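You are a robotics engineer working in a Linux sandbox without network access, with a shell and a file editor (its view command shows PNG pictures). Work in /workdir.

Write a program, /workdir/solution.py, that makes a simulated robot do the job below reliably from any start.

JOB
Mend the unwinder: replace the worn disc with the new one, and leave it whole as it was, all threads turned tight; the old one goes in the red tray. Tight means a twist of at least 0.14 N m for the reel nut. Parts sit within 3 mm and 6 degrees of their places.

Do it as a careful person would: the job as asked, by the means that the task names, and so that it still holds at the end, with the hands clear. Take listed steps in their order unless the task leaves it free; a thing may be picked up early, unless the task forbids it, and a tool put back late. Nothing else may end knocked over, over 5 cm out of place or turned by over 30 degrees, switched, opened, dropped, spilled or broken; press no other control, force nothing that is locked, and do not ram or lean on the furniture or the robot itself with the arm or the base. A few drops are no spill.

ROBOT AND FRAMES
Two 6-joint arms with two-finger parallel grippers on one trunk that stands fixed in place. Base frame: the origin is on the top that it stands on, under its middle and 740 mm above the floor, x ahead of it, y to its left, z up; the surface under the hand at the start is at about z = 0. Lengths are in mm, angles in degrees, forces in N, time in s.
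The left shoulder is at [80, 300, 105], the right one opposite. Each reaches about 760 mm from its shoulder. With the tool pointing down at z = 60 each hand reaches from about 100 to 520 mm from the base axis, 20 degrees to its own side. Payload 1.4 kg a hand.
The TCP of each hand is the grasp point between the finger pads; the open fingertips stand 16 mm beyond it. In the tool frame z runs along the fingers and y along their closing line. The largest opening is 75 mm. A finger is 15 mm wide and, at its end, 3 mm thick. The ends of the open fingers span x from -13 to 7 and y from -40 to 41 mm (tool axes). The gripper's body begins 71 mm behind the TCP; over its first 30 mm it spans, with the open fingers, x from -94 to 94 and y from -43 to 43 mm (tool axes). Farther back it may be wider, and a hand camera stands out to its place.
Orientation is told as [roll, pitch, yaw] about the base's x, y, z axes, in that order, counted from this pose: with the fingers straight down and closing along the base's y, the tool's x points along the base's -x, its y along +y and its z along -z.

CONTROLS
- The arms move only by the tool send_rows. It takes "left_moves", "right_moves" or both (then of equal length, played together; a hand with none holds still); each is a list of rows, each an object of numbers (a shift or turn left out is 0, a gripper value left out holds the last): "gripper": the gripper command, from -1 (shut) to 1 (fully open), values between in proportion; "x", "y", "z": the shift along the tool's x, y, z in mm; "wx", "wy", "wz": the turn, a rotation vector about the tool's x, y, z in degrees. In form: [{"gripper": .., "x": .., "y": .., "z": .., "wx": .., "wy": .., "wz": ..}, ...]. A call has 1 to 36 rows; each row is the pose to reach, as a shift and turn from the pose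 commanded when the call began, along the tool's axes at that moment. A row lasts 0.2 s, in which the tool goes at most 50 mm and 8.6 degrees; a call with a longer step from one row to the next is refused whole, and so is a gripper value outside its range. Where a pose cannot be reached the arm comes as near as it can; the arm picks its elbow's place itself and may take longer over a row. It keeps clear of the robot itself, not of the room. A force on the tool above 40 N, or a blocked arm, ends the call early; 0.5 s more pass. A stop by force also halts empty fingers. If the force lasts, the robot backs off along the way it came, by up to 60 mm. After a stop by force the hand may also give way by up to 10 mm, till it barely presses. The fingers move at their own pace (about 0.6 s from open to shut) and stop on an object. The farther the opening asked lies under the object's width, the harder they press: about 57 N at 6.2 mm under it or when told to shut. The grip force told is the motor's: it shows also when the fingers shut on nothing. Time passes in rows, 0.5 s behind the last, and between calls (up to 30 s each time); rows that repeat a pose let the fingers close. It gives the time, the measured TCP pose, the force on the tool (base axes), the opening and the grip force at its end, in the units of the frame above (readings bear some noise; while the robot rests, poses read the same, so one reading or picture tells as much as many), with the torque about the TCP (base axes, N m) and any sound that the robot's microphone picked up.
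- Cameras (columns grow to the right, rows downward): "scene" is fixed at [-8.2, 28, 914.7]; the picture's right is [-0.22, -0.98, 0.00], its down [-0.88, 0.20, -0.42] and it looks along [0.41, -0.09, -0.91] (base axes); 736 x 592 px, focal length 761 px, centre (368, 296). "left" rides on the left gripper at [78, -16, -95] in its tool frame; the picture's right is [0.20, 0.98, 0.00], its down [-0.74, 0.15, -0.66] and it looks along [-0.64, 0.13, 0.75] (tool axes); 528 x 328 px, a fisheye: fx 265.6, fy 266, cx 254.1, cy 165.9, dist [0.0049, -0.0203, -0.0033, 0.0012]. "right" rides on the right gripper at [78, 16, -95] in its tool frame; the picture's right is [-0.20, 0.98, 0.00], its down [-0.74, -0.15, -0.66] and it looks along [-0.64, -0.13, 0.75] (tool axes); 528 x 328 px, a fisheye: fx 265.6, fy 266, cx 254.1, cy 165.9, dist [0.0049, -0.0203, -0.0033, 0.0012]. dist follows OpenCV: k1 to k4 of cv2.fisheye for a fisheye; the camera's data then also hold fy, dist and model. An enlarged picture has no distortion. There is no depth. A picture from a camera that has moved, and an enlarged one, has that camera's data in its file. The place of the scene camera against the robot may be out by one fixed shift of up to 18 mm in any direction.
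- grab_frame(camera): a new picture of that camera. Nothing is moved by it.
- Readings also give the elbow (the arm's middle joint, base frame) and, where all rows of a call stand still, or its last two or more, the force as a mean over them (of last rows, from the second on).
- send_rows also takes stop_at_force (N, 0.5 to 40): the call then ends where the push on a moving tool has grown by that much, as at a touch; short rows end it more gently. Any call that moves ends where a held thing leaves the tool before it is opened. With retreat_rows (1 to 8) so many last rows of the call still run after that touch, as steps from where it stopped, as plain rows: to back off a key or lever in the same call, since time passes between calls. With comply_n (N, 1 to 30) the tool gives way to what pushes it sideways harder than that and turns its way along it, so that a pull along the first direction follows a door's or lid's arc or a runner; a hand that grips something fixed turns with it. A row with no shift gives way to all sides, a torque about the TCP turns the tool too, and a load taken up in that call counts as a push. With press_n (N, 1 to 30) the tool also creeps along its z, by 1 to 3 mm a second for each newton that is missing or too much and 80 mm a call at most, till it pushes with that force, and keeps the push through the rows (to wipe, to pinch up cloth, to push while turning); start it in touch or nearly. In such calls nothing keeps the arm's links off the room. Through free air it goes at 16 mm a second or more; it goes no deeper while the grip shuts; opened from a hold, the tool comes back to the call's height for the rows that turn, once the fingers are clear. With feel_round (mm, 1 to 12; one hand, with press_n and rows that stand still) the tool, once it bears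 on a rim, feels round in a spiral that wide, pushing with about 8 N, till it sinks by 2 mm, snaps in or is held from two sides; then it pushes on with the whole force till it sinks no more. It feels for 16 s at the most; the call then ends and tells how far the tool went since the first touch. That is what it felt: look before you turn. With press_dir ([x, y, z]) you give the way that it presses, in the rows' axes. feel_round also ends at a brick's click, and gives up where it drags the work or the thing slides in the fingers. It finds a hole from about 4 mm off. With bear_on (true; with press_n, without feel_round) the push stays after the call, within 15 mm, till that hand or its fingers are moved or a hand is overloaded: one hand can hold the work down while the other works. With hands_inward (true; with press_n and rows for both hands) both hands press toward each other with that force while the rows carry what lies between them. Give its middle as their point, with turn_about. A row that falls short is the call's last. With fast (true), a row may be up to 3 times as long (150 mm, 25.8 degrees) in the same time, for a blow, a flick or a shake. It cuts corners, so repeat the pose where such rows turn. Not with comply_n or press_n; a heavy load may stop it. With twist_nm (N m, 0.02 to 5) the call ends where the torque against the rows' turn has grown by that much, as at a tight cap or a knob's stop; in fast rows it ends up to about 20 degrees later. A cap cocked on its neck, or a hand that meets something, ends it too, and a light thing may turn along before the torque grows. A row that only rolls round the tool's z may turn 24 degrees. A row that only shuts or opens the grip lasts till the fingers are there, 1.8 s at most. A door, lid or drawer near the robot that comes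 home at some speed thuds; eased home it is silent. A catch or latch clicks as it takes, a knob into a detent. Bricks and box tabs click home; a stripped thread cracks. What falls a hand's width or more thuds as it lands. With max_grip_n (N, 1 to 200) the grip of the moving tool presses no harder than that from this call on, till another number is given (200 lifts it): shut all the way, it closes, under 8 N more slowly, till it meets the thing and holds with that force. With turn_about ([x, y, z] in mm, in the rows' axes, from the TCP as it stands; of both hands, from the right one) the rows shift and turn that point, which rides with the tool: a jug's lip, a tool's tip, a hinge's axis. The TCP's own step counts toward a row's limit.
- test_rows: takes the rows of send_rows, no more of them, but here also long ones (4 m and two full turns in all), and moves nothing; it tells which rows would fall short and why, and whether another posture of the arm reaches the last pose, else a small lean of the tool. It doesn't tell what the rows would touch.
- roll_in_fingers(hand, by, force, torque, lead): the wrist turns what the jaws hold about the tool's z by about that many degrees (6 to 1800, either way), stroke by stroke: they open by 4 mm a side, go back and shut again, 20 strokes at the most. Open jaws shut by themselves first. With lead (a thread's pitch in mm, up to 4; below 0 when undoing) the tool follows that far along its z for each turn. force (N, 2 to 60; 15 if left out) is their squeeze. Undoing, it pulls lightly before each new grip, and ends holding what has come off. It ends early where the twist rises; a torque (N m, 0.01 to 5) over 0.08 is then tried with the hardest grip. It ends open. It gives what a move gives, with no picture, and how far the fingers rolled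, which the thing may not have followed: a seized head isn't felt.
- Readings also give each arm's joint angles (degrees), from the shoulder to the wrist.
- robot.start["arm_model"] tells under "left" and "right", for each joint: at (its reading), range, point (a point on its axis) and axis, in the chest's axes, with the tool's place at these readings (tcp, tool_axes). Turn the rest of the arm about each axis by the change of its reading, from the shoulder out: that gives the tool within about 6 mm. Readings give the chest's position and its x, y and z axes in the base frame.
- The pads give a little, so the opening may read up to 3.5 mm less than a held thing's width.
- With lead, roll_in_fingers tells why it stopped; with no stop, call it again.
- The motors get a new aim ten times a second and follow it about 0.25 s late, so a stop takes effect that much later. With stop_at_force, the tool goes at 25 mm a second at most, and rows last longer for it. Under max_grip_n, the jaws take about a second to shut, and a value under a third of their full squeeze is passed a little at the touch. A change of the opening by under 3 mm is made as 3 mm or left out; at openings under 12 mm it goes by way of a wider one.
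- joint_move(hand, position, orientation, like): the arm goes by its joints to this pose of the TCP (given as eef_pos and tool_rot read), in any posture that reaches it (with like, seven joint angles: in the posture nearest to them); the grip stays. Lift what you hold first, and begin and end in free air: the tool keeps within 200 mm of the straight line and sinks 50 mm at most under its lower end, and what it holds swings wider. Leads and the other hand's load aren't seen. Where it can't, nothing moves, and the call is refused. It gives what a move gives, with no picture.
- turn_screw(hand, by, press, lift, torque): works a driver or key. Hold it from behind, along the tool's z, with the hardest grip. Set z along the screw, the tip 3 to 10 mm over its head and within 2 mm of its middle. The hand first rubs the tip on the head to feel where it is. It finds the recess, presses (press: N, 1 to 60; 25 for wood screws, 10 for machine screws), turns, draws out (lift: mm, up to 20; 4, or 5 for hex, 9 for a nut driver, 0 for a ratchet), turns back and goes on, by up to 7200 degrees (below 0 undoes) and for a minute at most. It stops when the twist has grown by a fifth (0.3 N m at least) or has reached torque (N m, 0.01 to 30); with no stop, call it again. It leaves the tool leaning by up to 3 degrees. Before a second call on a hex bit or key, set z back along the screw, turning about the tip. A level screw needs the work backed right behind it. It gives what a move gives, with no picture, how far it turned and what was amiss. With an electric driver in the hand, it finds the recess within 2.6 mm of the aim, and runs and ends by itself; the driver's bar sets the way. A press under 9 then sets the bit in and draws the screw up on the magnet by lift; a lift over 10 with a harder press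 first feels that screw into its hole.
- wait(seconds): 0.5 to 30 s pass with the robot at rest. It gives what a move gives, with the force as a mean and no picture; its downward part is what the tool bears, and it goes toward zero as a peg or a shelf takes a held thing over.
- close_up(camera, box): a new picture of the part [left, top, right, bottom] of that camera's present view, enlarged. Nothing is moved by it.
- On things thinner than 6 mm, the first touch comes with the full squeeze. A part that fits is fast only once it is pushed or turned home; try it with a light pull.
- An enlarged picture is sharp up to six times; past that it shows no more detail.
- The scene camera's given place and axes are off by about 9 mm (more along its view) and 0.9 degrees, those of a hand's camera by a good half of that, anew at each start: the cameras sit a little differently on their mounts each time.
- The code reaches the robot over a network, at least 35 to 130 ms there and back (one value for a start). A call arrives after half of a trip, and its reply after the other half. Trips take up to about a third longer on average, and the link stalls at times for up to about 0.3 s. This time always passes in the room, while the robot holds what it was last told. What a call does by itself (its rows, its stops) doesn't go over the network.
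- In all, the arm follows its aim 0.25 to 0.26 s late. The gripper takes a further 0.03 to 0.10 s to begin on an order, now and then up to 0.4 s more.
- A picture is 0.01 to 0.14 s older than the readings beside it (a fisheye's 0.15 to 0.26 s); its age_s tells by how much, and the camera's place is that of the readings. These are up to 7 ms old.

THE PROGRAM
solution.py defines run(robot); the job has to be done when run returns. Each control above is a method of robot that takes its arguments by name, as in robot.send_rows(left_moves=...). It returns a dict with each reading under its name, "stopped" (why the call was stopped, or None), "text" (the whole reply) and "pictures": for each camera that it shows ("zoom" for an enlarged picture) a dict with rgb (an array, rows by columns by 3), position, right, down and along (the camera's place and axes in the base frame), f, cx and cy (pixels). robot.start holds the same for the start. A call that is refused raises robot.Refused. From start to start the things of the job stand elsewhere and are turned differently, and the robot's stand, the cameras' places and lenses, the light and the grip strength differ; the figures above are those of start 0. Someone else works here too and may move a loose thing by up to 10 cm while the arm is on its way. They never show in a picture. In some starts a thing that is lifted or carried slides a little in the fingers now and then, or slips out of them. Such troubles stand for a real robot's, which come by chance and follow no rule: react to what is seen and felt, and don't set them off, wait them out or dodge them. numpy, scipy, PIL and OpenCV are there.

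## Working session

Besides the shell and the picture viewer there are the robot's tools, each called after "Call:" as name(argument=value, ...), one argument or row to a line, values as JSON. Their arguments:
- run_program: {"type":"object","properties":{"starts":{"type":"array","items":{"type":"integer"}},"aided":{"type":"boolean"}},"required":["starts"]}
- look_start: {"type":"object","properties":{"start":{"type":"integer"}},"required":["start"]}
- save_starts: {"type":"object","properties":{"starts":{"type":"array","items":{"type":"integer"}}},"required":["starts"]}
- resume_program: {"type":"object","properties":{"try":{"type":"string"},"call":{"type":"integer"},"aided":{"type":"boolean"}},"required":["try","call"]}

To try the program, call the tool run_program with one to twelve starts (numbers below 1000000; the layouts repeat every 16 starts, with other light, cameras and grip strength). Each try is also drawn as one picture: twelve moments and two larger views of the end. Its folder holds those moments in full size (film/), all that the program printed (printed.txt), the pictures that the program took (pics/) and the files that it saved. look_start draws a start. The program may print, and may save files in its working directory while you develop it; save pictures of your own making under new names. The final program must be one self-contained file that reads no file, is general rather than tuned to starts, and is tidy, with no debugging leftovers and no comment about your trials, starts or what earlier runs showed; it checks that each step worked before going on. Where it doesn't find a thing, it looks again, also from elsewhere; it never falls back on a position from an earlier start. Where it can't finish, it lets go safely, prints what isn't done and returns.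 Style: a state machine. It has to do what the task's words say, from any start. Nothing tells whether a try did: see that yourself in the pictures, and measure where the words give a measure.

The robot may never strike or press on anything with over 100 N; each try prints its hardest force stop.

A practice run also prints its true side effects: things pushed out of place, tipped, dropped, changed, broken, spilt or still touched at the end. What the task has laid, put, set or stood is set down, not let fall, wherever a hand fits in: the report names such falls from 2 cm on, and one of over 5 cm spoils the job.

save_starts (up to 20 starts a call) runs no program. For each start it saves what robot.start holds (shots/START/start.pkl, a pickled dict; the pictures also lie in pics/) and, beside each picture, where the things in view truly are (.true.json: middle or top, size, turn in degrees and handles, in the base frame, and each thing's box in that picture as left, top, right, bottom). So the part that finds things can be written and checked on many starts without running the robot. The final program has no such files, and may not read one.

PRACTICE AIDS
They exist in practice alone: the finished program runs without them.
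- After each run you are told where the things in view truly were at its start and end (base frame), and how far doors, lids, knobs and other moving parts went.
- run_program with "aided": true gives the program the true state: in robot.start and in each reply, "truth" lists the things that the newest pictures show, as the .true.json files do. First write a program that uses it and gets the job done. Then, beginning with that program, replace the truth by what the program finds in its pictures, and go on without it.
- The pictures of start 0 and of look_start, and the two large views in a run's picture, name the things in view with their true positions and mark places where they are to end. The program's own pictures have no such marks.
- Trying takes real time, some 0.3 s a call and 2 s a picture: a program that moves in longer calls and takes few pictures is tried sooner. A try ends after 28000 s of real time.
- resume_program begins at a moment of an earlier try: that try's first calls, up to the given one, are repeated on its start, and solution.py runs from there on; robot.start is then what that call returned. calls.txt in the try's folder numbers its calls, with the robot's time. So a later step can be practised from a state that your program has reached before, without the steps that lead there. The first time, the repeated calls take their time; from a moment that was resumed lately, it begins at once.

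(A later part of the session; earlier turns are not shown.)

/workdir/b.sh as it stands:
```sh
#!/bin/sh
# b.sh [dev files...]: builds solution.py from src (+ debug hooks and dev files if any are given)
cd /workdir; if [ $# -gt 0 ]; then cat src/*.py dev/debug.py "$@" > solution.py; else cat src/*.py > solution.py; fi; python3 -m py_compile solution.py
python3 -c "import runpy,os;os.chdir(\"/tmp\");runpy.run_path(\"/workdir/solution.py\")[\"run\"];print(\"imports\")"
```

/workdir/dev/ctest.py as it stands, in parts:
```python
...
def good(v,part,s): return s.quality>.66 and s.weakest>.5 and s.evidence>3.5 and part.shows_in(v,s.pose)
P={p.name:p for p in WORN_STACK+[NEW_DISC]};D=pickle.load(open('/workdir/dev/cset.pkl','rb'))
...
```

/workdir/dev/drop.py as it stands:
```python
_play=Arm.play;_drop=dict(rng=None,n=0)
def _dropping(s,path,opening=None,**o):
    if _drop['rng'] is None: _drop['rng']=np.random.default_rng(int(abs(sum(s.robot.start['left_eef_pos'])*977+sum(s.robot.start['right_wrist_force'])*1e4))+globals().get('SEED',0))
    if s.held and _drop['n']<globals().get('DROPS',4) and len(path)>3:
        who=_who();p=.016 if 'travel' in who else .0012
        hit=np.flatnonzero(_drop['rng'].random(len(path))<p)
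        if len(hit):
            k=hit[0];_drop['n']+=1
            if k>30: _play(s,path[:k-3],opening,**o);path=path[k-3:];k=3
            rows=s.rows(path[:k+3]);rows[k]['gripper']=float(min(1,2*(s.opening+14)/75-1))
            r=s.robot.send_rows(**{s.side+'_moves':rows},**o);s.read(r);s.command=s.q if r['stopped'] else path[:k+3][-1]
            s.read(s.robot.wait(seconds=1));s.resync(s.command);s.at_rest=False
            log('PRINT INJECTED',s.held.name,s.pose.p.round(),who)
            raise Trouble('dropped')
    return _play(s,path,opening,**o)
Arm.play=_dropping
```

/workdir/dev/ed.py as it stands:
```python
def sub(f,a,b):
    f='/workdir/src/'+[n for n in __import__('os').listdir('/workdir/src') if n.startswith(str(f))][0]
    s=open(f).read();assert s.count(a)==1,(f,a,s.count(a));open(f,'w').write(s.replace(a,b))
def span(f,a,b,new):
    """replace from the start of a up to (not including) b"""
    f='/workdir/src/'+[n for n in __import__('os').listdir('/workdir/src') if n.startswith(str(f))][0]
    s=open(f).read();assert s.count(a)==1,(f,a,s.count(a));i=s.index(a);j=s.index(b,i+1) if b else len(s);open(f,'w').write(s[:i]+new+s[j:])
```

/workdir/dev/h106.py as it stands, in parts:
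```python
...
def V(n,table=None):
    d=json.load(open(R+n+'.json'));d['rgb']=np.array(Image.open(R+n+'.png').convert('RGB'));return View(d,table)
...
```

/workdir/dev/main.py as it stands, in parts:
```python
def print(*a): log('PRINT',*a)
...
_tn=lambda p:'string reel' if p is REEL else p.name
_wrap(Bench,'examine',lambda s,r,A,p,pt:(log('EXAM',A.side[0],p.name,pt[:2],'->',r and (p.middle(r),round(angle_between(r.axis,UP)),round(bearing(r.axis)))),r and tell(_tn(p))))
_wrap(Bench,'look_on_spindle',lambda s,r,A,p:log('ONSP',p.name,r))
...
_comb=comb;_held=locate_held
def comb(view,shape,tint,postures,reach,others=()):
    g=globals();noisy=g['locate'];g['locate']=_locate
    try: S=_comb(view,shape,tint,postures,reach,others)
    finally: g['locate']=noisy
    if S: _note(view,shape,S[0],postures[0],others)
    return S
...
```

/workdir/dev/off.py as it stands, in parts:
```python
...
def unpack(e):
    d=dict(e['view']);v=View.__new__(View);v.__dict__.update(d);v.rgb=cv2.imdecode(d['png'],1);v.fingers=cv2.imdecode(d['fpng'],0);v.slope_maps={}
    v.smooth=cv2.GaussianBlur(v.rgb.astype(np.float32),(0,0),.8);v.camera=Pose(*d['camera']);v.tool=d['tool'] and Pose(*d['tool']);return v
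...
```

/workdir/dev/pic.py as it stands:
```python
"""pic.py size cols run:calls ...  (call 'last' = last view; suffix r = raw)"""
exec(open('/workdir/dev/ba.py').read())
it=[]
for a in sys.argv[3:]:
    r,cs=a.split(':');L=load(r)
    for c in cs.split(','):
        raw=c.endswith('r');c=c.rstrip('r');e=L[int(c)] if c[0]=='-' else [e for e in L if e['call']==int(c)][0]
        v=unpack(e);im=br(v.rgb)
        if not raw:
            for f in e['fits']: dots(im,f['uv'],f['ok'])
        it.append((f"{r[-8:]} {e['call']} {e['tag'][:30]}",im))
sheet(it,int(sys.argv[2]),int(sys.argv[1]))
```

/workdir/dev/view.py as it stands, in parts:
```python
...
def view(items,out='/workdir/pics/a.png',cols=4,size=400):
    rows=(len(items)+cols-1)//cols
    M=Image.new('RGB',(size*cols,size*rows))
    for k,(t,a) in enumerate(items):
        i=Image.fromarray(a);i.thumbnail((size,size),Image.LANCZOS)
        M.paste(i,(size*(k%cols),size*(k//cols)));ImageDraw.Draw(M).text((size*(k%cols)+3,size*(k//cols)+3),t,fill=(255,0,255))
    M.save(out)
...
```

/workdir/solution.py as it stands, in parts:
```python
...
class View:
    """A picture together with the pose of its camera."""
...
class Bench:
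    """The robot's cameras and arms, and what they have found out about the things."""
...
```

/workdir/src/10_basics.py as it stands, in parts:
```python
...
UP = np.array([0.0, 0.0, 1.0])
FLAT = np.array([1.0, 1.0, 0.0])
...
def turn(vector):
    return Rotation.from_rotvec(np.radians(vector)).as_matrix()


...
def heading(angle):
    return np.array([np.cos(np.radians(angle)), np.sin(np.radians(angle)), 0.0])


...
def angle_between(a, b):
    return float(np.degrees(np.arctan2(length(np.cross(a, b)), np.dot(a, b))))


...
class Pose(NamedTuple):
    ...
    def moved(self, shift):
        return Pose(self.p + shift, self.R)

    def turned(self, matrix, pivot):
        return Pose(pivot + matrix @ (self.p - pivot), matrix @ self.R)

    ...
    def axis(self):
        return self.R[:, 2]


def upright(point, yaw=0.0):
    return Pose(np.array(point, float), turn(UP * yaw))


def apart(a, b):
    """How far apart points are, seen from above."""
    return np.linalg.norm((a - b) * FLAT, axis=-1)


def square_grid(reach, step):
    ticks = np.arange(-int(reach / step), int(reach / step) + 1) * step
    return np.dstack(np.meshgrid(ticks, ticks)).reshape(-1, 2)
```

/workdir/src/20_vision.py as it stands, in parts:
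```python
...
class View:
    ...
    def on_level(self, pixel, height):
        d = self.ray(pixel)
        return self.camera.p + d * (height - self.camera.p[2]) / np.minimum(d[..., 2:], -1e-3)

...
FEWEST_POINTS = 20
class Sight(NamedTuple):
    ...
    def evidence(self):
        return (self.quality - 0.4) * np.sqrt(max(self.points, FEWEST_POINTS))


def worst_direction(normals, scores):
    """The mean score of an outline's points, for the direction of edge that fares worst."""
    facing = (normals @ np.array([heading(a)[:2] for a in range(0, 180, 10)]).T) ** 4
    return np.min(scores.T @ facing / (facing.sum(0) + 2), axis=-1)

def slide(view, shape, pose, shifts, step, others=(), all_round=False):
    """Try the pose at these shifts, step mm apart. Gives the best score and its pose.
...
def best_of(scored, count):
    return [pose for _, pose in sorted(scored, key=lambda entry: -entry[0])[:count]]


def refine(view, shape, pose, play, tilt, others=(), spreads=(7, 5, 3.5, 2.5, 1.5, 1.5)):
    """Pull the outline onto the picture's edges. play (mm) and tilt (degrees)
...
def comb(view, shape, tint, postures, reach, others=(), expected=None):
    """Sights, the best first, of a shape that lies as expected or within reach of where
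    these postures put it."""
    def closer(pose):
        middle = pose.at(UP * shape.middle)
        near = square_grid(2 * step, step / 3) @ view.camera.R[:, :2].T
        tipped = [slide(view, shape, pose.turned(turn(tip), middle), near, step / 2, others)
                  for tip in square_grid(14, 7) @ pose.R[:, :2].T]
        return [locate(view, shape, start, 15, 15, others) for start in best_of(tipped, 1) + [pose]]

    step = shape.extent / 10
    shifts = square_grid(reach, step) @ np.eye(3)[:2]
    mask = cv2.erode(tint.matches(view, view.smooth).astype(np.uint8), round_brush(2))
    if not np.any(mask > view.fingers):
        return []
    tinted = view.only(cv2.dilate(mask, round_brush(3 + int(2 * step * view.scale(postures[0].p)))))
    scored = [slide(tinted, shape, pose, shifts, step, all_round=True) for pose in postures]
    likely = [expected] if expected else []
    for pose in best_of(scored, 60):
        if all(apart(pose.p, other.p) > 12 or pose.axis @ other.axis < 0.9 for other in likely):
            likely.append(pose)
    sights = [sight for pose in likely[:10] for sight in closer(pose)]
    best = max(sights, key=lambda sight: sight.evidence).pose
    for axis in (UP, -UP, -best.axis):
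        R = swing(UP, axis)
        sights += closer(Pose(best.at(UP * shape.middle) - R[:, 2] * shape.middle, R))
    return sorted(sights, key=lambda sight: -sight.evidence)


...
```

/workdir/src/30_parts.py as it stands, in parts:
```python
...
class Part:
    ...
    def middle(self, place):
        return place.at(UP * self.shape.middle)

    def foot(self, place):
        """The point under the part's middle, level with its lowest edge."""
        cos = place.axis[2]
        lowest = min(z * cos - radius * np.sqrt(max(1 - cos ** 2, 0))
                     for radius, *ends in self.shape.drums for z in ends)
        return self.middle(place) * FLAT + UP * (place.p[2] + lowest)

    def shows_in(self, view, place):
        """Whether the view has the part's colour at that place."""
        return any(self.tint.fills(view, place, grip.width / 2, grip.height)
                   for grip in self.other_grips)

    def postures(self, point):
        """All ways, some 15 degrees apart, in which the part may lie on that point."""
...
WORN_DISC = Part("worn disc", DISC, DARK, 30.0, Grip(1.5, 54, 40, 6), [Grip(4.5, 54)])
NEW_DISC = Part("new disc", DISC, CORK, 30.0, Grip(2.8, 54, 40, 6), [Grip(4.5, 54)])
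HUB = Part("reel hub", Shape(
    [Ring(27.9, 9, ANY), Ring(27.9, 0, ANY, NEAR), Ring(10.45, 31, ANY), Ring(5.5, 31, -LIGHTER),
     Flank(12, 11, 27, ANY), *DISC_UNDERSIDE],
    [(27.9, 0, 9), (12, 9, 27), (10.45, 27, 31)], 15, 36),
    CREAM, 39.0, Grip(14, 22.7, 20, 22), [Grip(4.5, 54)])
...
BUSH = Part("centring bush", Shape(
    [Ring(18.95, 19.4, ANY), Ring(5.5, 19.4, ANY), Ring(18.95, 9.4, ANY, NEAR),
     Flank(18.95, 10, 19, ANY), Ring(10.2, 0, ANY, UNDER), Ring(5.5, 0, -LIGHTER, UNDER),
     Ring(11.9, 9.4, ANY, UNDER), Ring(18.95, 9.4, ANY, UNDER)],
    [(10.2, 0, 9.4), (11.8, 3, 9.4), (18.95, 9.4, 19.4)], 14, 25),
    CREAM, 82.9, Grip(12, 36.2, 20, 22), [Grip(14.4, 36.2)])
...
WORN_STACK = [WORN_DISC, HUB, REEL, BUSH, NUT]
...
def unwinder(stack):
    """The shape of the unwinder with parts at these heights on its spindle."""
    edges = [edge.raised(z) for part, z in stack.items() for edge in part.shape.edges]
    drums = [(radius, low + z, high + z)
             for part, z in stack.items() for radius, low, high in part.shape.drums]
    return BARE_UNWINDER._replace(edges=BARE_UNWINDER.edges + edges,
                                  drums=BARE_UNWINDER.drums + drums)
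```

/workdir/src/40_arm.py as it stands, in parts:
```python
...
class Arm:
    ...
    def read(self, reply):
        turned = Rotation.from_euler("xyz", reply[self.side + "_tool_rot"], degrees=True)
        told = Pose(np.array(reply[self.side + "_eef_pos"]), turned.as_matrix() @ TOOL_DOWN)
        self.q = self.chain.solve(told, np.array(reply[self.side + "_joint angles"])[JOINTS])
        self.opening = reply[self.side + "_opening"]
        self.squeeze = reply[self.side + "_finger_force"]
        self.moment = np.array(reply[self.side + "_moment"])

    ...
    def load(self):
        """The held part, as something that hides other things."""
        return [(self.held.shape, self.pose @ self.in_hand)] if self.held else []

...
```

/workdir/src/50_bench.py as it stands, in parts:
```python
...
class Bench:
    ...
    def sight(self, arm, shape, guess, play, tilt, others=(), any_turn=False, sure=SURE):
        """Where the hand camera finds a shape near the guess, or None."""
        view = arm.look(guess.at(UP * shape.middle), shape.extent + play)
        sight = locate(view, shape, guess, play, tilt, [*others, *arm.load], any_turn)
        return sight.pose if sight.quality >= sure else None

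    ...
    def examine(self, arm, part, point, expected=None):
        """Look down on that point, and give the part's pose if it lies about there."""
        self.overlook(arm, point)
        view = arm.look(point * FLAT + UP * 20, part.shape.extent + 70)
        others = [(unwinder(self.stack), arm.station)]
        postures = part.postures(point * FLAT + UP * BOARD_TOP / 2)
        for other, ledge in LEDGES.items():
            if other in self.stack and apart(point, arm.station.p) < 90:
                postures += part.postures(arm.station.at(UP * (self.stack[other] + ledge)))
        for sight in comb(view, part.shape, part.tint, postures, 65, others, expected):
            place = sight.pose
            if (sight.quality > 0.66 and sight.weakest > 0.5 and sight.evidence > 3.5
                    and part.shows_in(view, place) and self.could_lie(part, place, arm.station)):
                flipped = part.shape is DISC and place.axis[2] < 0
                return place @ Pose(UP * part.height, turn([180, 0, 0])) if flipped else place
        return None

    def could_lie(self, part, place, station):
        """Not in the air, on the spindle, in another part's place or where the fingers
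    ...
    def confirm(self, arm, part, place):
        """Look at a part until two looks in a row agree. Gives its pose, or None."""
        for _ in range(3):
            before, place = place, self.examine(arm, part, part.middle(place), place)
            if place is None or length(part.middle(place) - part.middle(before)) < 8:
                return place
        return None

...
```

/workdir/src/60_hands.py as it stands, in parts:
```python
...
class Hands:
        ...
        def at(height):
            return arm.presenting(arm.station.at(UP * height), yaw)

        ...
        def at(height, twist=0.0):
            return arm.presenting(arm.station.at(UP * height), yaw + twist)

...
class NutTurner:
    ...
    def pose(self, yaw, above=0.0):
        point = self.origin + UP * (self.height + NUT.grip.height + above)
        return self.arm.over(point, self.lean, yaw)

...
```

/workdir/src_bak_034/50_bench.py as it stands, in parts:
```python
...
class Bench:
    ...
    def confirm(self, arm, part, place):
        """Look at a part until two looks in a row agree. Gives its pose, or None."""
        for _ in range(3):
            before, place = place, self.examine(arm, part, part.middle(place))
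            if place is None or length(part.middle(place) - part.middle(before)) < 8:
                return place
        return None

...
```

```bash
cd /workdir && cat > /tmp/d.py <<'E'
exec(open('/workdir/dev/ctest.py').read())
AX=None
for n in (1489,1468,1464):
    v=V(f'{n}_zoom',table);p=v.on_level(v.size/2,20);s=comb(v,HUB.shape,HUB.tint,HUB.postures(p*FLAT+UP*8),25)[0]
    if s.quality>.85: AX=s.pose.axis;break
_l=locate
def locate(view,shape,g,*a):
    s=_l(view,shape,g,*a);L.append((g,s));return s
for n in (1464,1468,1477,1481,1485,1489)[int(sys.argv[1])::2]:
  for sd in (n,n+1000):
    rng=np.random.default_rng(sd);v=V(f'{n}_zoom',table);m=v.on_level(v.size/2,20);L=[]
    pt=m*FLAT+np.r_[rng.uniform(-40,40,2),8];y=turn(UP*rng.uniform(0,360))
    comb(v,HUB.shape,HUB.tint,[p.turned(y,pt) for p in HUB.postures(pt)],65)
    print(n,*[f'[{i//2}{"tp"[i%2]} a{angle_between(g.axis,AX):.0f} d{apart(HUB.middle(g),m):.0f}>a{angle_between(s.pose.axis,AX):.0f} q{s.quality:.2f} w{s.weakest:.2f} {int(HUB.shows_in(v,s.pose))}]' for i,(g,s) in enumerate(L) if angle_between(g.axis,AX)<25 and apart(HUB.middle(g),m)<20])
E
(python3 /tmp/d.py 0 >/tmp/o1 & python3 /tmp/d.py 1 >/tmp/o2; wait; cat /tmp/o1 /tmp/o2)
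```

```text
1464 [5t a9 d3>a9 q0.40 w0.28 1] [5p a23 d3>a23 q0.36 w0.29 1] [9t a11 d12>a12 q0.42 w0.36 1] [9p a8 d13>a9 q0.46 w0.34 1]
1464 [1p a22 d1>a14 q0.42 w0.39 1] [5t a7 d18>a11 q0.54 w0.36 1]
1477 [4t a7 d8>a6 q0.48 w0.43 1] [4p a22 d4>a23 q0.34 w0.30 1] [5t a20 d8>a19 q0.51 w0.33 1] [5p a23 d9>a21 q0.45 w0.21 1]
1477 [2t a7 d12>a9 q0.52 w0.36 1] [2p a21 d18>a20 q0.30 w0.23 1] [5t a11 d12>a10 q0.50 w0.43 1] [5p a23 d8>a23 q0.39 w0.29 1]
1485 [4t a11 d4>a9 q0.41 w0.35 1] [4p a24 d5>a24 q0.37 w0.33 1] [5t a6 d7>a0 q0.93 w0.82 1] [5p a20 d12>a20 q0.34 w0.29 1]
1485 [2t a2 d7>a0 q0.94 w0.86 1] [2p a13 d10>a9 q0.42 w0.36 1]
1468 [2t a9 d5>a8 q0.46 w0.38 1] [2p a23 d9>a24 q0.37 w0.17 1]
1468 [7t a10 d7>a10 q0.37 w0.33 1] [7p a17 d11>a16 q0.42 w0.36 1]
1481
1481 [6t a13 d16>a11 q0.43 w0.38 1] [6p a23 d13>a24 q0.29 w0.24 1]
1489 [0t a10 d10>a11 q0.41 w0.34 1] [0p a8 d8>a5 q0.47 w0.38 1] [6t a18 d3>a15 q0.35 w0.21 1]
1489 [2t a9 d6>a8 q0.38 w0.30 1] [8t a6 d11>a0 q0.91 w0.75 1] [8p a18 d16>a21 q0.33 w0.26 1]
```

```bash
cd /workdir && cat > /tmp/d.py <<'E'
exec(open('/workdir/dev/ctest.py').read())
AX=None
for n in (1489,1468,1464):
    v=V(f'{n}_zoom',table);p=v.on_level(v.size/2,20);s=comb(v,HUB.shape,HUB.tint,HUB.postures(p*FLAT+UP*8),25)[0]
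    if s.quality>.85: AX=s.pose.axis;break
shape=HUB.shape;step=3.6
def tips(view,pose,sh,blur,tl,**k):
    middle=pose.at(UP*shape.middle);near=square_grid(*sh)@view.camera.R[:,:2].T
    return [slide(view,shape,pose.turned(turn(tip),middle),near,blur,**k) for tip in square_grid(*tl)@pose.R[:,:2].T]
M={'A5':lambda v,q:[refine(v,shape,s,30,15) for s in best_of(tips(v,q,(2*step,step/3),step/2,(14,7)),6)],
 'R5':lambda v,q:[refine(v,shape,s,30,15) for s in best_of(tips(v,q,(2*step,step/3),step/2,(14,7),all_round=True),6)],
 'A25':lambda v,q:[refine(v,shape,s,30,15) for s in best_of(tips(v,q,(2*step,step/3),step/2,(14,7)),25)],
 'F5':lambda v,q:[refine(v,shape,s,30,15) for s in best_of(tips(v,q,(3*step,step/3),step/4,(14,7)),6)],
 'FR5':lambda v,q:[refine(v,shape,s,30,15) for s in best_of(tips(v,q,(3*step,step/3),step/4,(14,7),all_round=True),6)],
 'G':lambda v,q:[refine(v,shape,q.moved(d),30,15) for d in square_grid(2*step,step)@v.camera.R[:,:2].T]}
R={k:[] for k in M};T={k:[] for k in M}
for n in (1464,1468,1477,1481,1485,1489)[int(sys.argv[1])::2]:
  for sd in (n,n+1000):
    rng=np.random.default_rng(sd);v=V(f'{n}_zoom',table);m=v.on_level(v.size/2,20);L=[]
    pt=m*FLAT+np.r_[rng.uniform(-40,40,2),8];y=turn(UP*rng.uniform(0,360));sh=square_grid(65,step)@np.eye(3)[:2]
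    for q in best_of([slide(v,shape,p.turned(y,pt),sh,step,all_round=True) for p in HUB.postures(pt)],60):
        if all(apart(q.p,o.p)>12 or q.axis@o.axis<.9 for o in L): L.append(q)
    L=[g for g in L[:10] if angle_between(g.axis,AX)<30 and apart(HUB.middle(g),m)<22]
    for k,f in M.items():
        ok=0
        for g in L: t=time.time();ok+=max(s.quality for s in f(v,g))>.8;T[k].append(time.time()-t)
        R[k].append(f'{ok}/{len(L)}')
for k in M: print(k,*R[k],round(np.mean(T[k]),2))
E
(python3 /tmp/d.py 0 >/tmp/o1 & python3 /tmp/d.py 1 >/tmp/o2; wait; paste /tmp/o1 /tmp/o2)
```

```text
Traceback (most recent call last):
  File "/tmp/d.py", line 19, in <module>
    rng=np.random.default_rng(sd);v=V(f'{n}_zoom',table);m=v.on_level(v.size/2,20);L=[]
                                    ~^^^^^^^^^^^^^^^^^^^
  File "<string>", line 7, in V
TypeError: unsupported operand type(s) for +: 'dict' and 'str'
Traceback (most recent call last):
  File "/tmp/d.py", line 19, in <module>
    rng=np.random.default_rng(sd);v=V(f'{n}_zoom',table);m=v.on_level(v.size/2,20);L=[]
                                    ~^^^^^^^^^^^^^^^^^^^
  File "<string>", line 7, in V
TypeError: unsupported operand type(s) for +: 'dict' and 'str'
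```

```bash
cd /workdir && sed -i 's/^R={/RR={/; s/ R\[k\]/ RR[k]/; s/\*R\[k\]/*RR[k]/' /tmp/d.py && (python3 /tmp/d.py 0 >/tmp/o1 & python3 /tmp/d.py 1 >/tmp/o2; wait; paste /tmp/o1 /tmp/o2)
```

```text
A5 0/3 0/1 2/2 0/1 1/3 1/1 0.2	A5 0/1 1/1 0/0 1/1 1/1 0/1 0.19
R5 1/3 0/1 1/2 0/1 1/3 1/1 0.2	R5 0/1 0/1 0/0 1/1 1/1 0/1 0.2
A25 0/3 0/1 2/2 0/1 1/3 1/1 0.4	A25 0/1 1/1 0/0 1/1 1/1 0/1 0.38
F5 1/3 0/1 1/2 0/1 1/3 1/1 0.25	F5 0/1 1/1 0/0 1/1 1/1 0/1 0.22
FR5 1/3 0/1 2/2 0/1 1/3 1/1 0.25	FR5 0/1 1/1 0/0 1/1 1/1 0/1 0.23
G 0/3 0/1 0/2 0/1 0/3 0/1 0.28	G 0/1 0/1 0/0 0/1 1/1 0/1 0.26
```

```bash
cd /workdir && python3 - <<'E'
exec(open('dev/ed.py').read())
span(20,'        near = square_grid(2 * step, step / 3)','    step = shape.extent / 10','''        near = square_grid(5 * step, step / 3) @ view.camera.R[:, :2].T
        tipped = [pose.turned(turn(tip), middle) for tip in square_grid(14, 7) @ pose.R[:, :2].T]
        starts = best_of([slide(view, shape, start, near, step / 4, others, all_round=True)
                          for start in tipped], 6)
        return ([refine(view, shape, start, 30, 15, others) for start in starts[1:]]
                + [locate(view, shape, start, 15, 15, others) for start in (starts[0], pose)])

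''')
E
(python3 /tmp/r.py 0 >/tmp/o1 & python3 /tmp/r.py 1 >/tmp/o2; wait; cat /tmp/o1 /tmp/o2)
```

```text
Still running in the background as job /tmp/bash_jobs.1000/3303f9ad40ed (pid 12347).
```

```bash
cd /workdir && cat /tmp/o1 /tmp/o2; cat > /tmp/n.py <<'E'
exec(open('/workdir/dev/ctest.py').read())
if sys.argv[1]=='old': exec(''.join(open(f).read() for f in sorted(glob.glob('/workdir/src_bak_034/*.py'))))
st=upright([351,-148,0],-73);stack={p:p.seat for p in WORN_STACK[:4]};out=[];N=0
for k,o in enumerate([o for o in D if not o['res']]):
    v=unpack(o);pt=np.r_[o['pt'],8]
    for part in ((HUB,NEW_DISC) if k%2 else (BUSH,WORN_DISC)):
        N+=1
        for s in comb(v,part.shape,part.tint,part.postures(pt),65,[(unwinder(stack),st)]):
            off=apart(part.middle(s.pose),st.p)
            if good(v,part,s) and off>12 and -14<part.foot(s.pose)[2]<(110 if off<60 else 40):
                out.append(f'{part.name} {o["call"]} {part.middle(s.pose).round()} q{s.quality:.2f} w{s.weakest:.2f} e{s.evidence:.1f}');break
print(sys.argv[1],N,out)
E
(python3 /tmp/n.py old >/tmp/o1 & python3 /tmp/n.py new >/tmp/o2; wait; cat /tmp/o1 /tmp/o2)
```

```text
106/none:1 106/ok:8 centring bush/ok:17 new disc/ok:3 reel/ok:7 reel hub/ok:5 reel nut/ok:10 worn disc/ok:15 [] 756
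106/none:4 106/ok:5 centring bush/ok:17 new disc/ok:3 reel/ok:2 reel hub/ok:12 reel nut/ok:15 worn disc/ok:7 [] 759
Still running in the background as job /tmp/bash_jobs.1000/f4ef2af40023 (pid 12432).
```

```bash
cat /tmp/o1 /tmp/o2
```

```text
old 126 ['new disc 474 [363.  79.  21.] q0.98 w0.93 e8.1']
new 126 ['worn disc 348 [ 363. -218.   47.] q0.81 w0.57 e4.9', 'centring bush 355 [ 463. -223.   10.] q0.87 w0.58 e6.3', 'centring bush 362 [ 302. -224.    5.] q0.83 w0.60 e4.9', 'centring bush 384 [ 267. -119.   24.] q0.80 w0.53 e4.6', 'reel hub 401 [ 499. -419.   53.] q1.00 w0.90 e5.0', 'new disc 416 [358.  74.  24.] q0.98 w0.90 e6.7', 'worn disc 448 [576. -40.  34.] q0.80 w0.55 e5.5', 'new disc 474 [363.  79.  21.] q0.98 w0.93 e8.1', 'new disc 484 [363.  78.  21.] q0.98 w0.92 e7.8', 'worn disc 563 [439. 473.  42.] q0.83 w0.50 e5.3']
```

```bash
cd /workdir && cat > /tmp/q.py <<'E'
exec(open('/workdir/dev/ctest.py').read())
D=[o for o in D if o['run'][:3]!='020' and o['res']]+pickle.load(open('/workdir/dev/cset2.pkl','rb'));out=[]
for o in D:
    v=unpack(o);part=P[o['name']];Rm=turn(o['res'][3]*heading(o['res'][4]+90));g=Pose(np.array(o['res'][:3])-Rm[:,2]*part.shape.middle,Rm)
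    s=refine(v,part.shape,g,10,5,spreads=(3,2,1.5,1.5));out.append((round(float(s.weakest),2),round(float(s.quality),2),round(float(s.evidence),1),s.points,o['name'][-4:],int(o['res'][3]),int(o['res'][2])))
print(len(out))
for k in (0,1,2): print(*[' '.join(map(str,x))+' |' for x in sorted(out,key=lambda x:x[k])[:11]])
E
python3 /tmp/q.py; python3 dev/pic.py 200 6 029_start85:348r,355r,362r,401r,448r,563r
```

```text
113
0.6 0.77 5.4 211 bush 90 15 | 0.65 0.72 3.7 136  nut 3 9 | 0.67 0.79 5.6 209 bush 90 16 | 0.68 0.8 4.6 132 bush 90 19 | 0.68 0.75 3.8 122  nut 88 12 | 0.7 0.84 6.4 209 bush 90 16 | 0.7 0.8 4.4 122  nut 88 12 | 0.71 0.79 4.3 123  nut 89 12 | 0.71 0.78 5.3 199  nut 90 13 | 0.71 0.8 4.7 136  nut 2 6 | 0.73 0.87 6.4 184  hub 128 18 |
0.65 0.72 3.7 136  nut 3 9 | 0.68 0.75 3.8 122  nut 88 12 | 0.73 0.76 5.1 199  nut 90 14 | 0.6 0.77 5.4 211 bush 90 15 | 0.71 0.78 5.3 199  nut 90 13 | 0.67 0.79 5.6 209 bush 90 16 | 0.71 0.79 4.3 123  nut 89 12 | 0.76 0.8 5.6 194  hub 27 45 | 0.68 0.8 4.6 132 bush 90 19 | 0.7 0.8 4.4 122  nut 88 12 | 0.71 0.8 4.7 136  nut 2 6 |
0.65 0.72 3.7 136  nut 3 9 | 0.68 0.75 3.8 122  nut 88 12 | 0.71 0.79 4.3 123  nut 89 12 | 0.7 0.8 4.4 122  nut 88 12 | 0.68 0.8 4.6 132 bush 90 19 | 0.71 0.8 4.7 136  nut 2 6 | 0.76 0.82 4.9 136  nut 3 10 | 0.73 0.76 5.1 199  nut 90 14 | 0.79 0.84 5.1 136  nut 2 9 | 0.77 0.84 5.1 136  nut 2 11 | 0.76 0.85 5.2 132 bush 90 18 |
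```

View /workdir/pics/a.png

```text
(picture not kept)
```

```bash
cd /workdir && python3 - <<'E'
exec(open('dev/ed.py').read())
if 'convincing' not in open('src/50_bench.py').read():
  sub(50,'self.examine(arm, part, part.middle(place), place)','self.examine(arm, part, part.middle(place))')
  sub(50,'''            if (sight.quality > 0.66 and sight.weakest > 0.5 and sight.evidence > 3.5
                    and part.shows_in(view, place) and self.could_lie(part, place, arm.station)):
''','''            if (sight.convincing and part.shows_in(view, place)
                    and self.could_lie(part, place, arm.station)):
''')
  sub(20,'''np.sqrt(max(self.points, FEWEST_POINTS))
''','''np.sqrt(max(self.points, FEWEST_POINTS))

    @property
    def convincing(self):
        """Good enough to be believed where nothing is known beforehand."""
        return self.quality > 0.66 and self.weakest > 0.75 * self.quality and self.evidence > 3.5
''')
E
python3 dev/lint.py; cat dev/opt.py; ./b.sh dev/opt.py dev/drop.py dev/main.py
```

```text
DROPS=2;MAX_CALLS=2600
imports
```

Call:
run_program(
  starts=[79,81,82,83,90,106],
  aided=true,
)

```text
start 79: the program crashed; ended at 646 s after 463 calls; force stops 0; side effects: none; picture: runs/035_start79/film.png
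truly, at the start (base frame, mm): unwinder base middle [293.0, 79.0, 59.0], turned -36.0 degrees; new disc middle [419.0, 375.0, 21.0], turned 73.0 degrees; string reel middle [293.0, 79.0, 70.0], turned -36.0 degrees; centring bush middle [293.0, 79.0, 93.0], turned -36.0 degrees; reel nut middle [293.0, 79.0, 112.0], turned -36.0 degrees; red tray top [428.0, -149.0, 4.0], turned 97.0 degrees; spares board middle [419.0, 375.0, 8.0], turned -107.0 degrees; red t-shirt middle [417.0, -444.0, 32.0], its own corners (two of the hem, then the upper outer ends) [[496.0, -440.0, 1.0], [424.0, -448.0, 1.0], [368.0, -346.0, 1.0], [472.0, -521.0, 1.0]], the middle of its top edge [333.0, -422.0, 5.0], 21% lying open; red tray middle [428.0, -149.0, 15.0], turned -83.0 degrees; unwinder leaflet middle [650.0, 47.0, 133.0], turned -96.0 degrees; towel middle [405.0, 679.0, 22.0], its own corners [[314.0, 662.0, 4.0], [368.0, 728.0, 4.0], [354.0, 763.0, 13.0], [534.0, 588.0, 10.0]], 25% lying open
truly, at the end (base frame, mm): unwinder base middle [293.0, 79.0, 59.0], turned -36.0 degrees; new disc middle [419.0, 375.0, 21.0], turned 73.0 degrees; reel hub middle [317.0, 235.0, 16.0], turned -9.0 degrees; string reel middle [159.0, -14.0, 22.0], turned -64.0 degrees; centring bush middle [291.0, 340.0, 10.0], turned 15.0 degrees; reel nut middle [392.0, 204.0, 9.0], turned -60.0 degrees; worn disc middle [430.0, -151.0, 9.0], turned -115.0 degrees; red tray top [428.0, -149.0, 4.0], turned 97.0 degrees; spares board middle [419.0, 375.0, 8.0], turned -107.0 degrees; red t-shirt middle [417.0, -444.0, 32.0], its own corners (two of the hem, then the upper outer ends) [[496.0, -440.0, 1.0], [424.0, -448.0, 1.0], [368.0, -346.0, 1.0], [472.0, -521.0, 1.0]], the middle of its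 top edge [333.0, -422.0, 5.0], 21% lying open; red tray middle [428.0, -149.0, 15.0], turned -83.0 degrees; towel middle [405.0, 679.0, 22.0], its own corners [[314.0, 662.0, 4.0], [368.0, 728.0, 4.0], [354.0, 763.0, 13.0], [534.0, 588.0, 10.0]], 25% lying open
Traceback (most recent call last):
  File "solution.py", line 2194, in run
    job.run()
    ~~~~~~~^^
  File "solution.py", line 1871, in run
    step(part)
    ~~~~^^^^^^
  File "solution.py", line 2183, in g
    try: return f(s,*a)
                ~^^^^^^
  File "solution.py", line 2015, in fit
    arm = self.fetch(part, arms)
  File "solution.py", line 1925, in fetch
    return self.hands.pick_up(part, arms)
           ~~~~~~~~~~~~~~~~~~^^^^^^^^^^^^
  File "solution.py", line 1601, in pick_up
    place = bench.examine(arm, part, part.middle(bench.loose[part]), bench.loose[part])
  File "solution.py", line 2091, in g
    r=f(s,*a,**k);after(s,r,*a,**k);return r
  File "solution.py", line 1253, in examine
    for sight in comb(view, part.shape, part.tint, postures, 65, others, expected):
                 ~~~~^^^^^^^^^^^^^^^^^^^^^^^^^^^^^^^^^^^^^^^^^^^^^^^^^^^^^^^^^^^^^
TypeError: comb() takes from 5 to 6 positional arguments but 7 were given

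start 81: the program crashed; ended at 363 s after 271 calls; force stops 0; side effects: none; picture: runs/035_start81/film.png
truly, at the start (base frame, mm): unwinder base middle [290.0, 98.0, 59.0], turned -118.0 degrees; new disc middle [422.0, 391.0, 21.0], turned 92.0 degrees; string reel middle [290.0, 98.0, 70.0], turned -118.0 degrees; centring bush middle [290.0, 98.0, 93.0], turned -118.0 degrees; reel nut middle [290.0, 98.0, 112.0], turned -118.0 degrees; red tray top [377.0, -103.0, 4.0], turned 116.0 degrees; spares board middle [422.0, 391.0, 8.0], turned -88.0 degrees; red t-shirt middle [417.0, -444.0, 32.0], its own corners (two of the hem, then the upper outer ends) [[496.0, -440.0, 1.0], [424.0, -448.0, 1.0], [368.0, -346.0, 1.0], [472.0, -521.0, 1.0]], the middle of its top edge [333.0, -422.0, 5.0], 21% lying open; red tray middle [377.0, -103.0, 15.0], turned -64.0 degrees; unwinder leaflet middle [624.0, 126.0, 133.0], turned -86.0 degrees; towel middle [405.0, 679.0, 22.0], its own corners [[314.0, 662.0, 4.0], [368.0, 728.0, 4.0], [354.0, 763.0, 13.0], [534.0, 588.0, 10.0]], 25% lying open
truly, at the end (base frame, mm): unwinder base middle [290.0, 98.0, 59.0], turned -118.0 degrees; new disc middle [422.0, 391.0, 21.0], turned 92.0 degrees; string reel middle [290.0, 98.0, 70.0], turned -118.0 degrees; centring bush middle [290.0, 98.0, 93.0], turned -118.0 degrees; reel nut middle [218.0, -79.0, 9.0], turned -91.0 degrees; red tray top [377.0, -103.0, 4.0], turned 116.0 degrees; red t-shirt middle [417.0, -444.0, 32.0], its own corners (two of the hem, then the upper outer ends) [[496.0, -440.0, 1.0], [424.0, -448.0, 1.0], [368.0, -346.0, 1.0], [472.0, -521.0, 1.0]], the middle of its top edge [333.0, -422.0, 5.0], 21% lying open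; red tray middle [377.0, -103.0, 15.0], turned -64.0 degrees; spares board middle [422.0, 391.0, 8.0], turned -88.0 degrees; unwinder leaflet middle [624.0, 126.0, 133.0], turned -86.0 degrees
Traceback (most recent call last):
  File "solution.py", line 2194, in run
    job.run()
    ~~~~~~~^^
  File "solution.py", line 1871, in run
    step(part)
    ~~~~^^^^^^
  File "solution.py", line 2183, in g
    try: return f(s,*a)
                ~^^^^^^
  File "solution.py", line 1959, in unscrew
    self.bench.find_missing(NUT)
    ~~~~~~~~~~~~~~~~~~~~~~~^^^^^
  File "solution.py", line 1308, in find_missing
    place = apart(tile, arm.foot) < 650 and self.examine(arm, part, tile)
                                            ~~~~~~~~~~~~^^^^^^^^^^^^^^^^^
  File "solution.py", line 2091, in g
    r=f(s,*a,**k);after(s,r,*a,**k);return r
  File "solution.py", line 1253, in examine
    for sight in comb(view, part.shape, part.tint, postures, 65, others, expected):
                 ~~~~^^^^^^^^^^^^^^^^^^^^^^^^^^^^^^^^^^^^^^^^^^^^^^^^^^^^^^^^^^^^^
TypeError: comb() takes from 5 to 6 positional arguments but 7 were given

start 82: the program crashed; ended at 378 s after 278 calls; force stops 0; side effects: none; picture: runs/035_start82/film.png
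truly, at the start (base frame, mm): unwinder base middle [293.0, 83.0, 59.0], turned -143.0 degrees; new disc middle [386.0, 301.0, 21.0], turned 107.0 degrees; string reel middle [293.0, 83.0, 70.0], turned -143.0 degrees; centring bush middle [293.0, 83.0, 93.0], turned -143.0 degrees; reel nut middle [293.0, 83.0, 112.0], turned -143.0 degrees; red tray top [388.0, -259.0, 4.0], turned 83.0 degrees; spares board middle [386.0, 301.0, 8.0], turned -73.0 degrees; red tray middle [388.0, -259.0, 15.0], turned -97.0 degrees; red t-shirt middle [367.0, -544.0, 32.0], its own corners (two of the hem, then the upper outer ends) [[446.0, -540.0, 1.0], [374.0, -548.0, 1.0], [318.0, -446.0, 1.0], [422.0, -621.0, 1.0]], the middle of its top edge [283.0, -522.0, 5.0], 21% lying open; towel middle [355.0, 579.0, 22.0], its own corners [[264.0, 562.0, 4.0], [318.0, 628.0, 4.0], [304.0, 663.0, 13.0], [484.0, 488.0, 10.0]], 25% lying open; unwinder leaflet middle [595.0, 12.0, 133.0], turned -90.0 degrees
truly, at the end (base frame, mm): unwinder base middle [293.0, 83.0, 59.0], turned -143.0 degrees; new disc middle [386.0, 301.0, 21.0], turned 107.0 degrees; string reel middle [293.0, 83.0, 70.0], turned -143.0 degrees; centring bush middle [293.0, 83.0, 93.0], turned -143.0 degrees; reel nut middle [265.0, 568.0, 13.0], turned 12.0 degrees; red tray top [388.0, -259.0, 4.0], turned 83.0 degrees; red tray middle [388.0, -259.0, 15.0], turned -97.0 degrees; spares board middle [386.0, 301.0, 8.0], turned -73.0 degrees; red t-shirt middle [367.0, -544.0, 32.0], its own corners (two of the hem, then the upper outer ends) [[446.0, -540.0, 1.0], [374.0, -548.0, 1.0], [318.0, -446.0, 1.0], [422.0, -621.0, 1.0]], the middle of its top edge [283.0, -522.0, 5.0], 21% lying open; towel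 middle [356.0, 579.0, 22.0], its own corners [[267.0, 564.0, 2.0], [318.0, 629.0, 4.0], [304.0, 663.0, 13.0], [484.0, 488.0, 10.0]], 26% lying open
Traceback (most recent call last):
  File "solution.py", line 2194, in run
    job.run()
    ~~~~~~~^^
  File "solution.py", line 1871, in run
    step(part)
    ~~~~^^^^^^
  File "solution.py", line 2183, in g
    try: return f(s,*a)
                ~^^^^^^
  File "solution.py", line 1974, in park
    bench.find_missing(part)
    ~~~~~~~~~~~~~~~~~~^^^^^^
  File "solution.py", line 1308, in find_missing
    place = apart(tile, arm.foot) < 650 and self.examine(arm, part, tile)
                                            ~~~~~~~~~~~~^^^^^^^^^^^^^^^^^
  File "solution.py", line 2091, in g
    r=f(s,*a,**k);after(s,r,*a,**k);return r
  File "solution.py", line 1253, in examine
    for sight in comb(view, part.shape, part.tint, postures, 65, others, expected):
                 ~~~~^^^^^^^^^^^^^^^^^^^^^^^^^^^^^^^^^^^^^^^^^^^^^^^^^^^^^^^^^^^^^
TypeError: comb() takes from 5 to 6 positional arguments but 7 were given

start 83: the program crashed; ended at 377 s after 270 calls; force stops 0; side effects: none; picture: runs/035_start83/film.png
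truly, at the start (base frame, mm): unwinder base middle [297.0, -123.0, 59.0], turned -79.0 degrees; new disc middle [303.0, 182.0, 21.0], turned 66.0 degrees; string reel middle [297.0, -123.0, 70.0], turned -79.0 degrees; centring bush middle [297.0, -123.0, 93.0], turned -79.0 degrees; reel nut middle [297.0, -123.0, 112.0], turned -79.0 degrees; red tray top [290.0, -332.0, 4.0], turned 66.0 degrees; red tray middle [290.0, -332.0, 15.0], turned -114.0 degrees; spares board middle [303.0, 182.0, 8.0], turned -114.0 degrees; towel middle [305.0, 479.0, 22.0], its own corners [[214.0, 462.0, 4.0], [268.0, 528.0, 4.0], [254.0, 563.0, 13.0], [434.0, 388.0, 10.0]], 25% lying open; unwinder leaflet middle [520.0, -76.0, 133.0], turned -89.0 degrees; red t-shirt middle [317.0, -644.0, 32.0], its own corners (two of the hem, then the upper outer ends) [[396.0, -640.0, 1.0], [324.0, -648.0, 1.0], [268.0, -546.0, 1.0], [372.0, -721.0, 1.0]], the middle of its top edge [233.0, -622.0, 5.0], 21% lying open
truly, at the end (base frame, mm): unwinder base middle [297.0, -124.0, 59.0], turned -79.0 degrees; new disc middle [303.0, 182.0, 21.0], turned 66.0 degrees; string reel middle [297.0, -124.0, 70.0], turned -79.0 degrees; centring bush middle [297.0, -123.0, 93.0], turned -79.0 degrees; reel nut middle [320.0, -258.0, 9.0], turned -124.0 degrees; red tray top [289.0, -333.0, 4.0], turned 66.0 degrees; towel middle [305.0, 479.0, 22.0], its own corners [[214.0, 462.0, 4.0], [268.0, 528.0, 4.0], [254.0, 563.0, 13.0], [434.0, 388.0, 10.0]], 25% lying open; spares board middle [303.0, 182.0, 8.0], turned -114.0 degrees; red tray middle [289.0, -333.0, 15.0], turned -114.0 degrees; unwinder leaflet middle [520.0, -76.0, 133.0], turned -89.0 degrees
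Traceback (most recent call last):
  File "solution.py", line 2194, in run
    job.run()
    ~~~~~~~^^
  File "solution.py", line 1871, in run
    step(part)
    ~~~~^^^^^^
  File "solution.py", line 2183, in g
    try: return f(s,*a)
                ~^^^^^^
  File "solution.py", line 1959, in unscrew
    self.bench.find_missing(NUT)
    ~~~~~~~~~~~~~~~~~~~~~~~^^^^^
  File "solution.py", line 1308, in find_missing
    place = apart(tile, arm.foot) < 650 and self.examine(arm, part, tile)
                                            ~~~~~~~~~~~~^^^^^^^^^^^^^^^^^
  File "solution.py", line 2091, in g
    r=f(s,*a,**k);after(s,r,*a,**k);return r
  File "solution.py", line 1253, in examine
    for sight in comb(view, part.shape, part.tint, postures, 65, others, expected):
                 ~~~~^^^^^^^^^^^^^^^^^^^^^^^^^^^^^^^^^^^^^^^^^^^^^^^^^^^^^^^^^^^^^
TypeError: comb() takes from 5 to 6 positional arguments but 7 were given

start 90: the program crashed; ended at 485 s after 364 calls; force stops 0; side effects: none; picture: runs/035_start90/film.png
truly, at the start (base frame, mm): unwinder base middle [317.0, 3.0, 59.0], turned -62.0 degrees; new disc middle [240.0, 272.0, 21.0], turned 83.0 degrees; string reel middle [317.0, 3.0, 70.0], turned -62.0 degrees; centring bush middle [317.0, 3.0, 93.0], turned -62.0 degrees; reel nut middle [317.0, 3.0, 112.0], turned -62.0 degrees; red tray top [291.0, -269.0, 4.0], turned 115.0 degrees; red tray middle [291.0, -269.0, 15.0], turned -65.0 degrees; spares board middle [240.0, 272.0, 8.0], turned -97.0 degrees; unwinder leaflet middle [527.0, 37.0, 133.0], turned -90.0 degrees; red t-shirt middle [267.0, -544.0, 32.0], its own corners (two of the hem, then the upper outer ends) [[346.0, -540.0, 1.0], [274.0, -548.0,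 1.0], [218.0, -446.0, 1.0], [322.0, -621.0, 1.0]], the middle of its top edge [183.0, -522.0, 5.0], 21% lying open; towel middle [255.0, 579.0, 22.0], its own corners [[164.0, 562.0, 4.0], [218.0, 628.0, 4.0], [204.0, 663.0, 13.0], [384.0, 488.0, 10.0]], 25% lying open
truly, at the end (base frame, mm): unwinder base middle [317.0, 3.0, 59.0], turned -62.0 degrees; new disc middle [240.0, 272.0, 21.0], turned 83.0 degrees; reel hub middle [317.0, 3.0, 55.0], turned -62.0 degrees; string reel middle [317.0, 3.0, 70.0], turned -62.0 degrees; centring bush middle [286.0, 207.0, 18.0], turned 180.0 degrees; reel nut middle [355.0, 323.0, 9.0], turned -61.0 degrees; worn disc middle [317.0, 3.0, 35.0], turned -62.0 degrees; red tray top [291.0, -269.0, 4.0], turned 115.0 degrees; red tray middle [291.0, -269.0, 15.0], turned -65.0 degrees; spares board middle [240.0, 272.0, 8.0], turned -97.0 degrees; red t-shirt middle [267.0, -544.0, 32.0], its own corners (two of the hem, then the upper outer ends) [[346.0, -540.0, 1.0], [274.0, -548.0, 1.0], [218.0, -446.0, 1.0], [322.0, -621.0, 1.0]], the middle of its top edge [183.0, -522.0, 5.0], 21% lying open; unwinder leaflet middle [527.0, 37.0, 133.0], turned -90.0 degrees; towel middle [255.0, 579.0, 22.0], its own corners [[164.0, 562.0, 4.0], [218.0, 628.0, 4.0], [204.0, 663.0, 13.0], [384.0, 488.0, 10.0]], 25% lying open
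Traceback (most recent call last):
  File "solution.py", line 2194, in run
    job.run()
    ~~~~~~~^^
  File "solution.py", line 1871, in run
    step(part)
    ~~~~^^^^^^
  File "solution.py", line 2183, in g
    try: return f(s,*a)
                ~^^^^^^
  File "solution.py", line 1974, in park
    bench.find_missing(part)
    ~~~~~~~~~~~~~~~~~~^^^^^^
  File "solution.py", line 1308, in find_missing
    place = apart(tile, arm.foot) < 650 and self.examine(arm, part, tile)
                                            ~~~~~~~~~~~~^^^^^^^^^^^^^^^^^
  File "solution.py", line 2091, in g
    r=f(s,*a,**k);after(s,r,*a,**k);return r
  File "solution.py", line 1253, in examine
    for sight in comb(view, part.shape, part.tint, postures, 65, others, expected):
                 ~~~~^^^^^^^^^^^^^^^^^^^^^^^^^^^^^^^^^^^^^^^^^^^^^^^^^^^^^^^^^^^^^
TypeError: comb() takes from 5 to 6 positional arguments but 7 were given

start 106: the program crashed; ended at 448 s after 326 calls; force stops 0; side effects: none; picture: runs/035_start106/film.png
truly, at the start (base frame, mm): unwinder base middle [317.0, 3.0, 59.0], turned -62.0 degrees; new disc middle [240.0, 272.0, 21.0], turned 83.0 degrees; string reel middle [317.0, 3.0, 70.0], turned -62.0 degrees; centring bush middle [317.0, 3.0, 93.0], turned -62.0 degrees; reel nut middle [317.0, 3.0, 112.0], turned -62.0 degrees; red tray top [291.0, -269.0, 4.0], turned 115.0 degrees; red tray middle [291.0, -269.0, 15.0], turned -65.0 degrees; spares board middle [240.0, 272.0, 8.0], turned -97.0 degrees; unwinder leaflet middle [527.0, 37.0, 133.0], turned -90.0 degrees; red t-shirt middle [267.0, -544.0, 32.0], its own corners (two of the hem, then the upper outer ends) [[346.0, -540.0, 1.0], [274.0, -548.0, 1.0], [218.0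, -446.0, 1.0], [322.0, -621.0, 1.0]], the middle of its top edge [183.0, -522.0, 5.0], 21% lying open; towel middle [255.0, 579.0, 22.0], its own corners [[164.0, 562.0, 4.0], [218.0, 628.0, 4.0], [204.0, 663.0, 13.0], [384.0, 488.0, 10.0]], 25% lying open
truly, at the end (base frame, mm): unwinder base middle [317.0, 3.0, 59.0], turned -62.0 degrees; new disc middle [240.0, 272.0, 21.0], turned 83.0 degrees; string reel middle [317.0, 3.0, 70.0], turned -62.0 degrees; centring bush middle [317.0, 3.0, 93.0], turned -62.0 degrees; reel nut middle [392.0, -96.0, 9.0], turned 82.0 degrees; worn disc middle [317.0, 3.0, 35.0], turned -62.0 degrees; red tray top [291.0, -269.0, 4.0], turned 115.0 degrees; spares board middle [240.0, 272.0, 8.0], turned -97.0 degrees; unwinder leaflet middle [527.0, 37.0, 133.0], turned -90.0 degrees; towel middle [255.0, 579.0, 22.0], its own corners [[164.0, 562.0, 4.0], [218.0, 628.0, 4.0], [204.0, 663.0, 13.0], [384.0, 488.0, 10.0]], 25% lying open; red tray middle [291.0, -269.0, 15.0], turned -65.0 degrees
Traceback (most recent call last):
  File "solution.py", line 2194, in run
    job.run()
    ~~~~~~~^^
  File "solution.py", line 1871, in run
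    step(part)
    ~~~~^^^^^^
  File "solution.py", line 2183, in g
    try: return f(s,*a)
                ~^^^^^^
  File "solution.py", line 1959, in unscrew
    self.bench.find_missing(NUT)
    ~~~~~~~~~~~~~~~~~~~~~~~^^^^^
  File "solution.py", line 1308, in find_missing
    place = apart(tile, arm.foot) < 650 and self.examine(arm, part, tile)
                                            ~~~~~~~~~~~~^^^^^^^^^^^^^^^^^
  File "solution.py", line 2091, in g
    r=f(s,*a,**k);after(s,r,*a,**k);return r
  File "solution.py", line 1253, in examine
    for sight in comb(view, part.shape, part.tint, postures, 65, others, expected):
                 ~~~~^^^^^^^^^^^^^^^^^^^^^^^^^^^^^^^^^^^^^^^^^^^^^^^^^^^^^^^^^^^^^
TypeError: comb() takes from 5 to 6 positional arguments but 7 were given
```

```bash
cd /workdir && sed -i 's/^def comb(view,shape,tint,postures,reach,others=()):/def comb(view,shape,tint,postures,reach,others=(),expected=None):/; s/S=_comb(view,shape,tint,postures,reach,others)/S=_comb(view,shape,tint,postures,reach,others,expected)/; s/lambda s,r,A,p,pt:(log/lambda s,r,A,p,pt,*_:(log/' dev/main.py && ./b.sh dev/opt.py dev/drop.py dev/main.py && cat > /tmp/k.py <<'E'
import runpy,os,pickle;os.chdir('/tmp')
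G={'__name__':'sol'};exec(open('/workdir/solution.py').read(),G)
exec('''
o=pickle.load(open('/workdir/dev/cset2.pkl','rb'))[0];d=dict(o['view']);v=View.__new__(View);v.__dict__.update(d);v.rgb=cv2.imdecode(d['png'],1);v.fingers=cv2.imdecode(d['fpng'],0);v.slope_maps={}
v.smooth=cv2.GaussianBlur(v.rgb.astype(np.float32),(0,0),.8);v.camera=Pose(*d['camera'])
import types;b=Bench.__new__(Bench);b.stack={};b.loose={};b.failed_grasps=[];b.overlook=lambda *a:0
A=types.SimpleNamespace(look=lambda *a:v,station=upright([900,0,0]),side='left');p=[p for p in WORN_STACK+[NEW_DISC] if p.name==o['name']][0]
r=b.examine(A,p,np.array(o['res'][:3]));builtins.print(o['res'],p.middle(b.examine(A,p,p.middle(r),r)))
''',G)
E
python3 /tmp/k.py
```

```text
imports
[429.2, 382.4, 22.4, 1.0, -102.0] [429.2 382.4  22.4]
```

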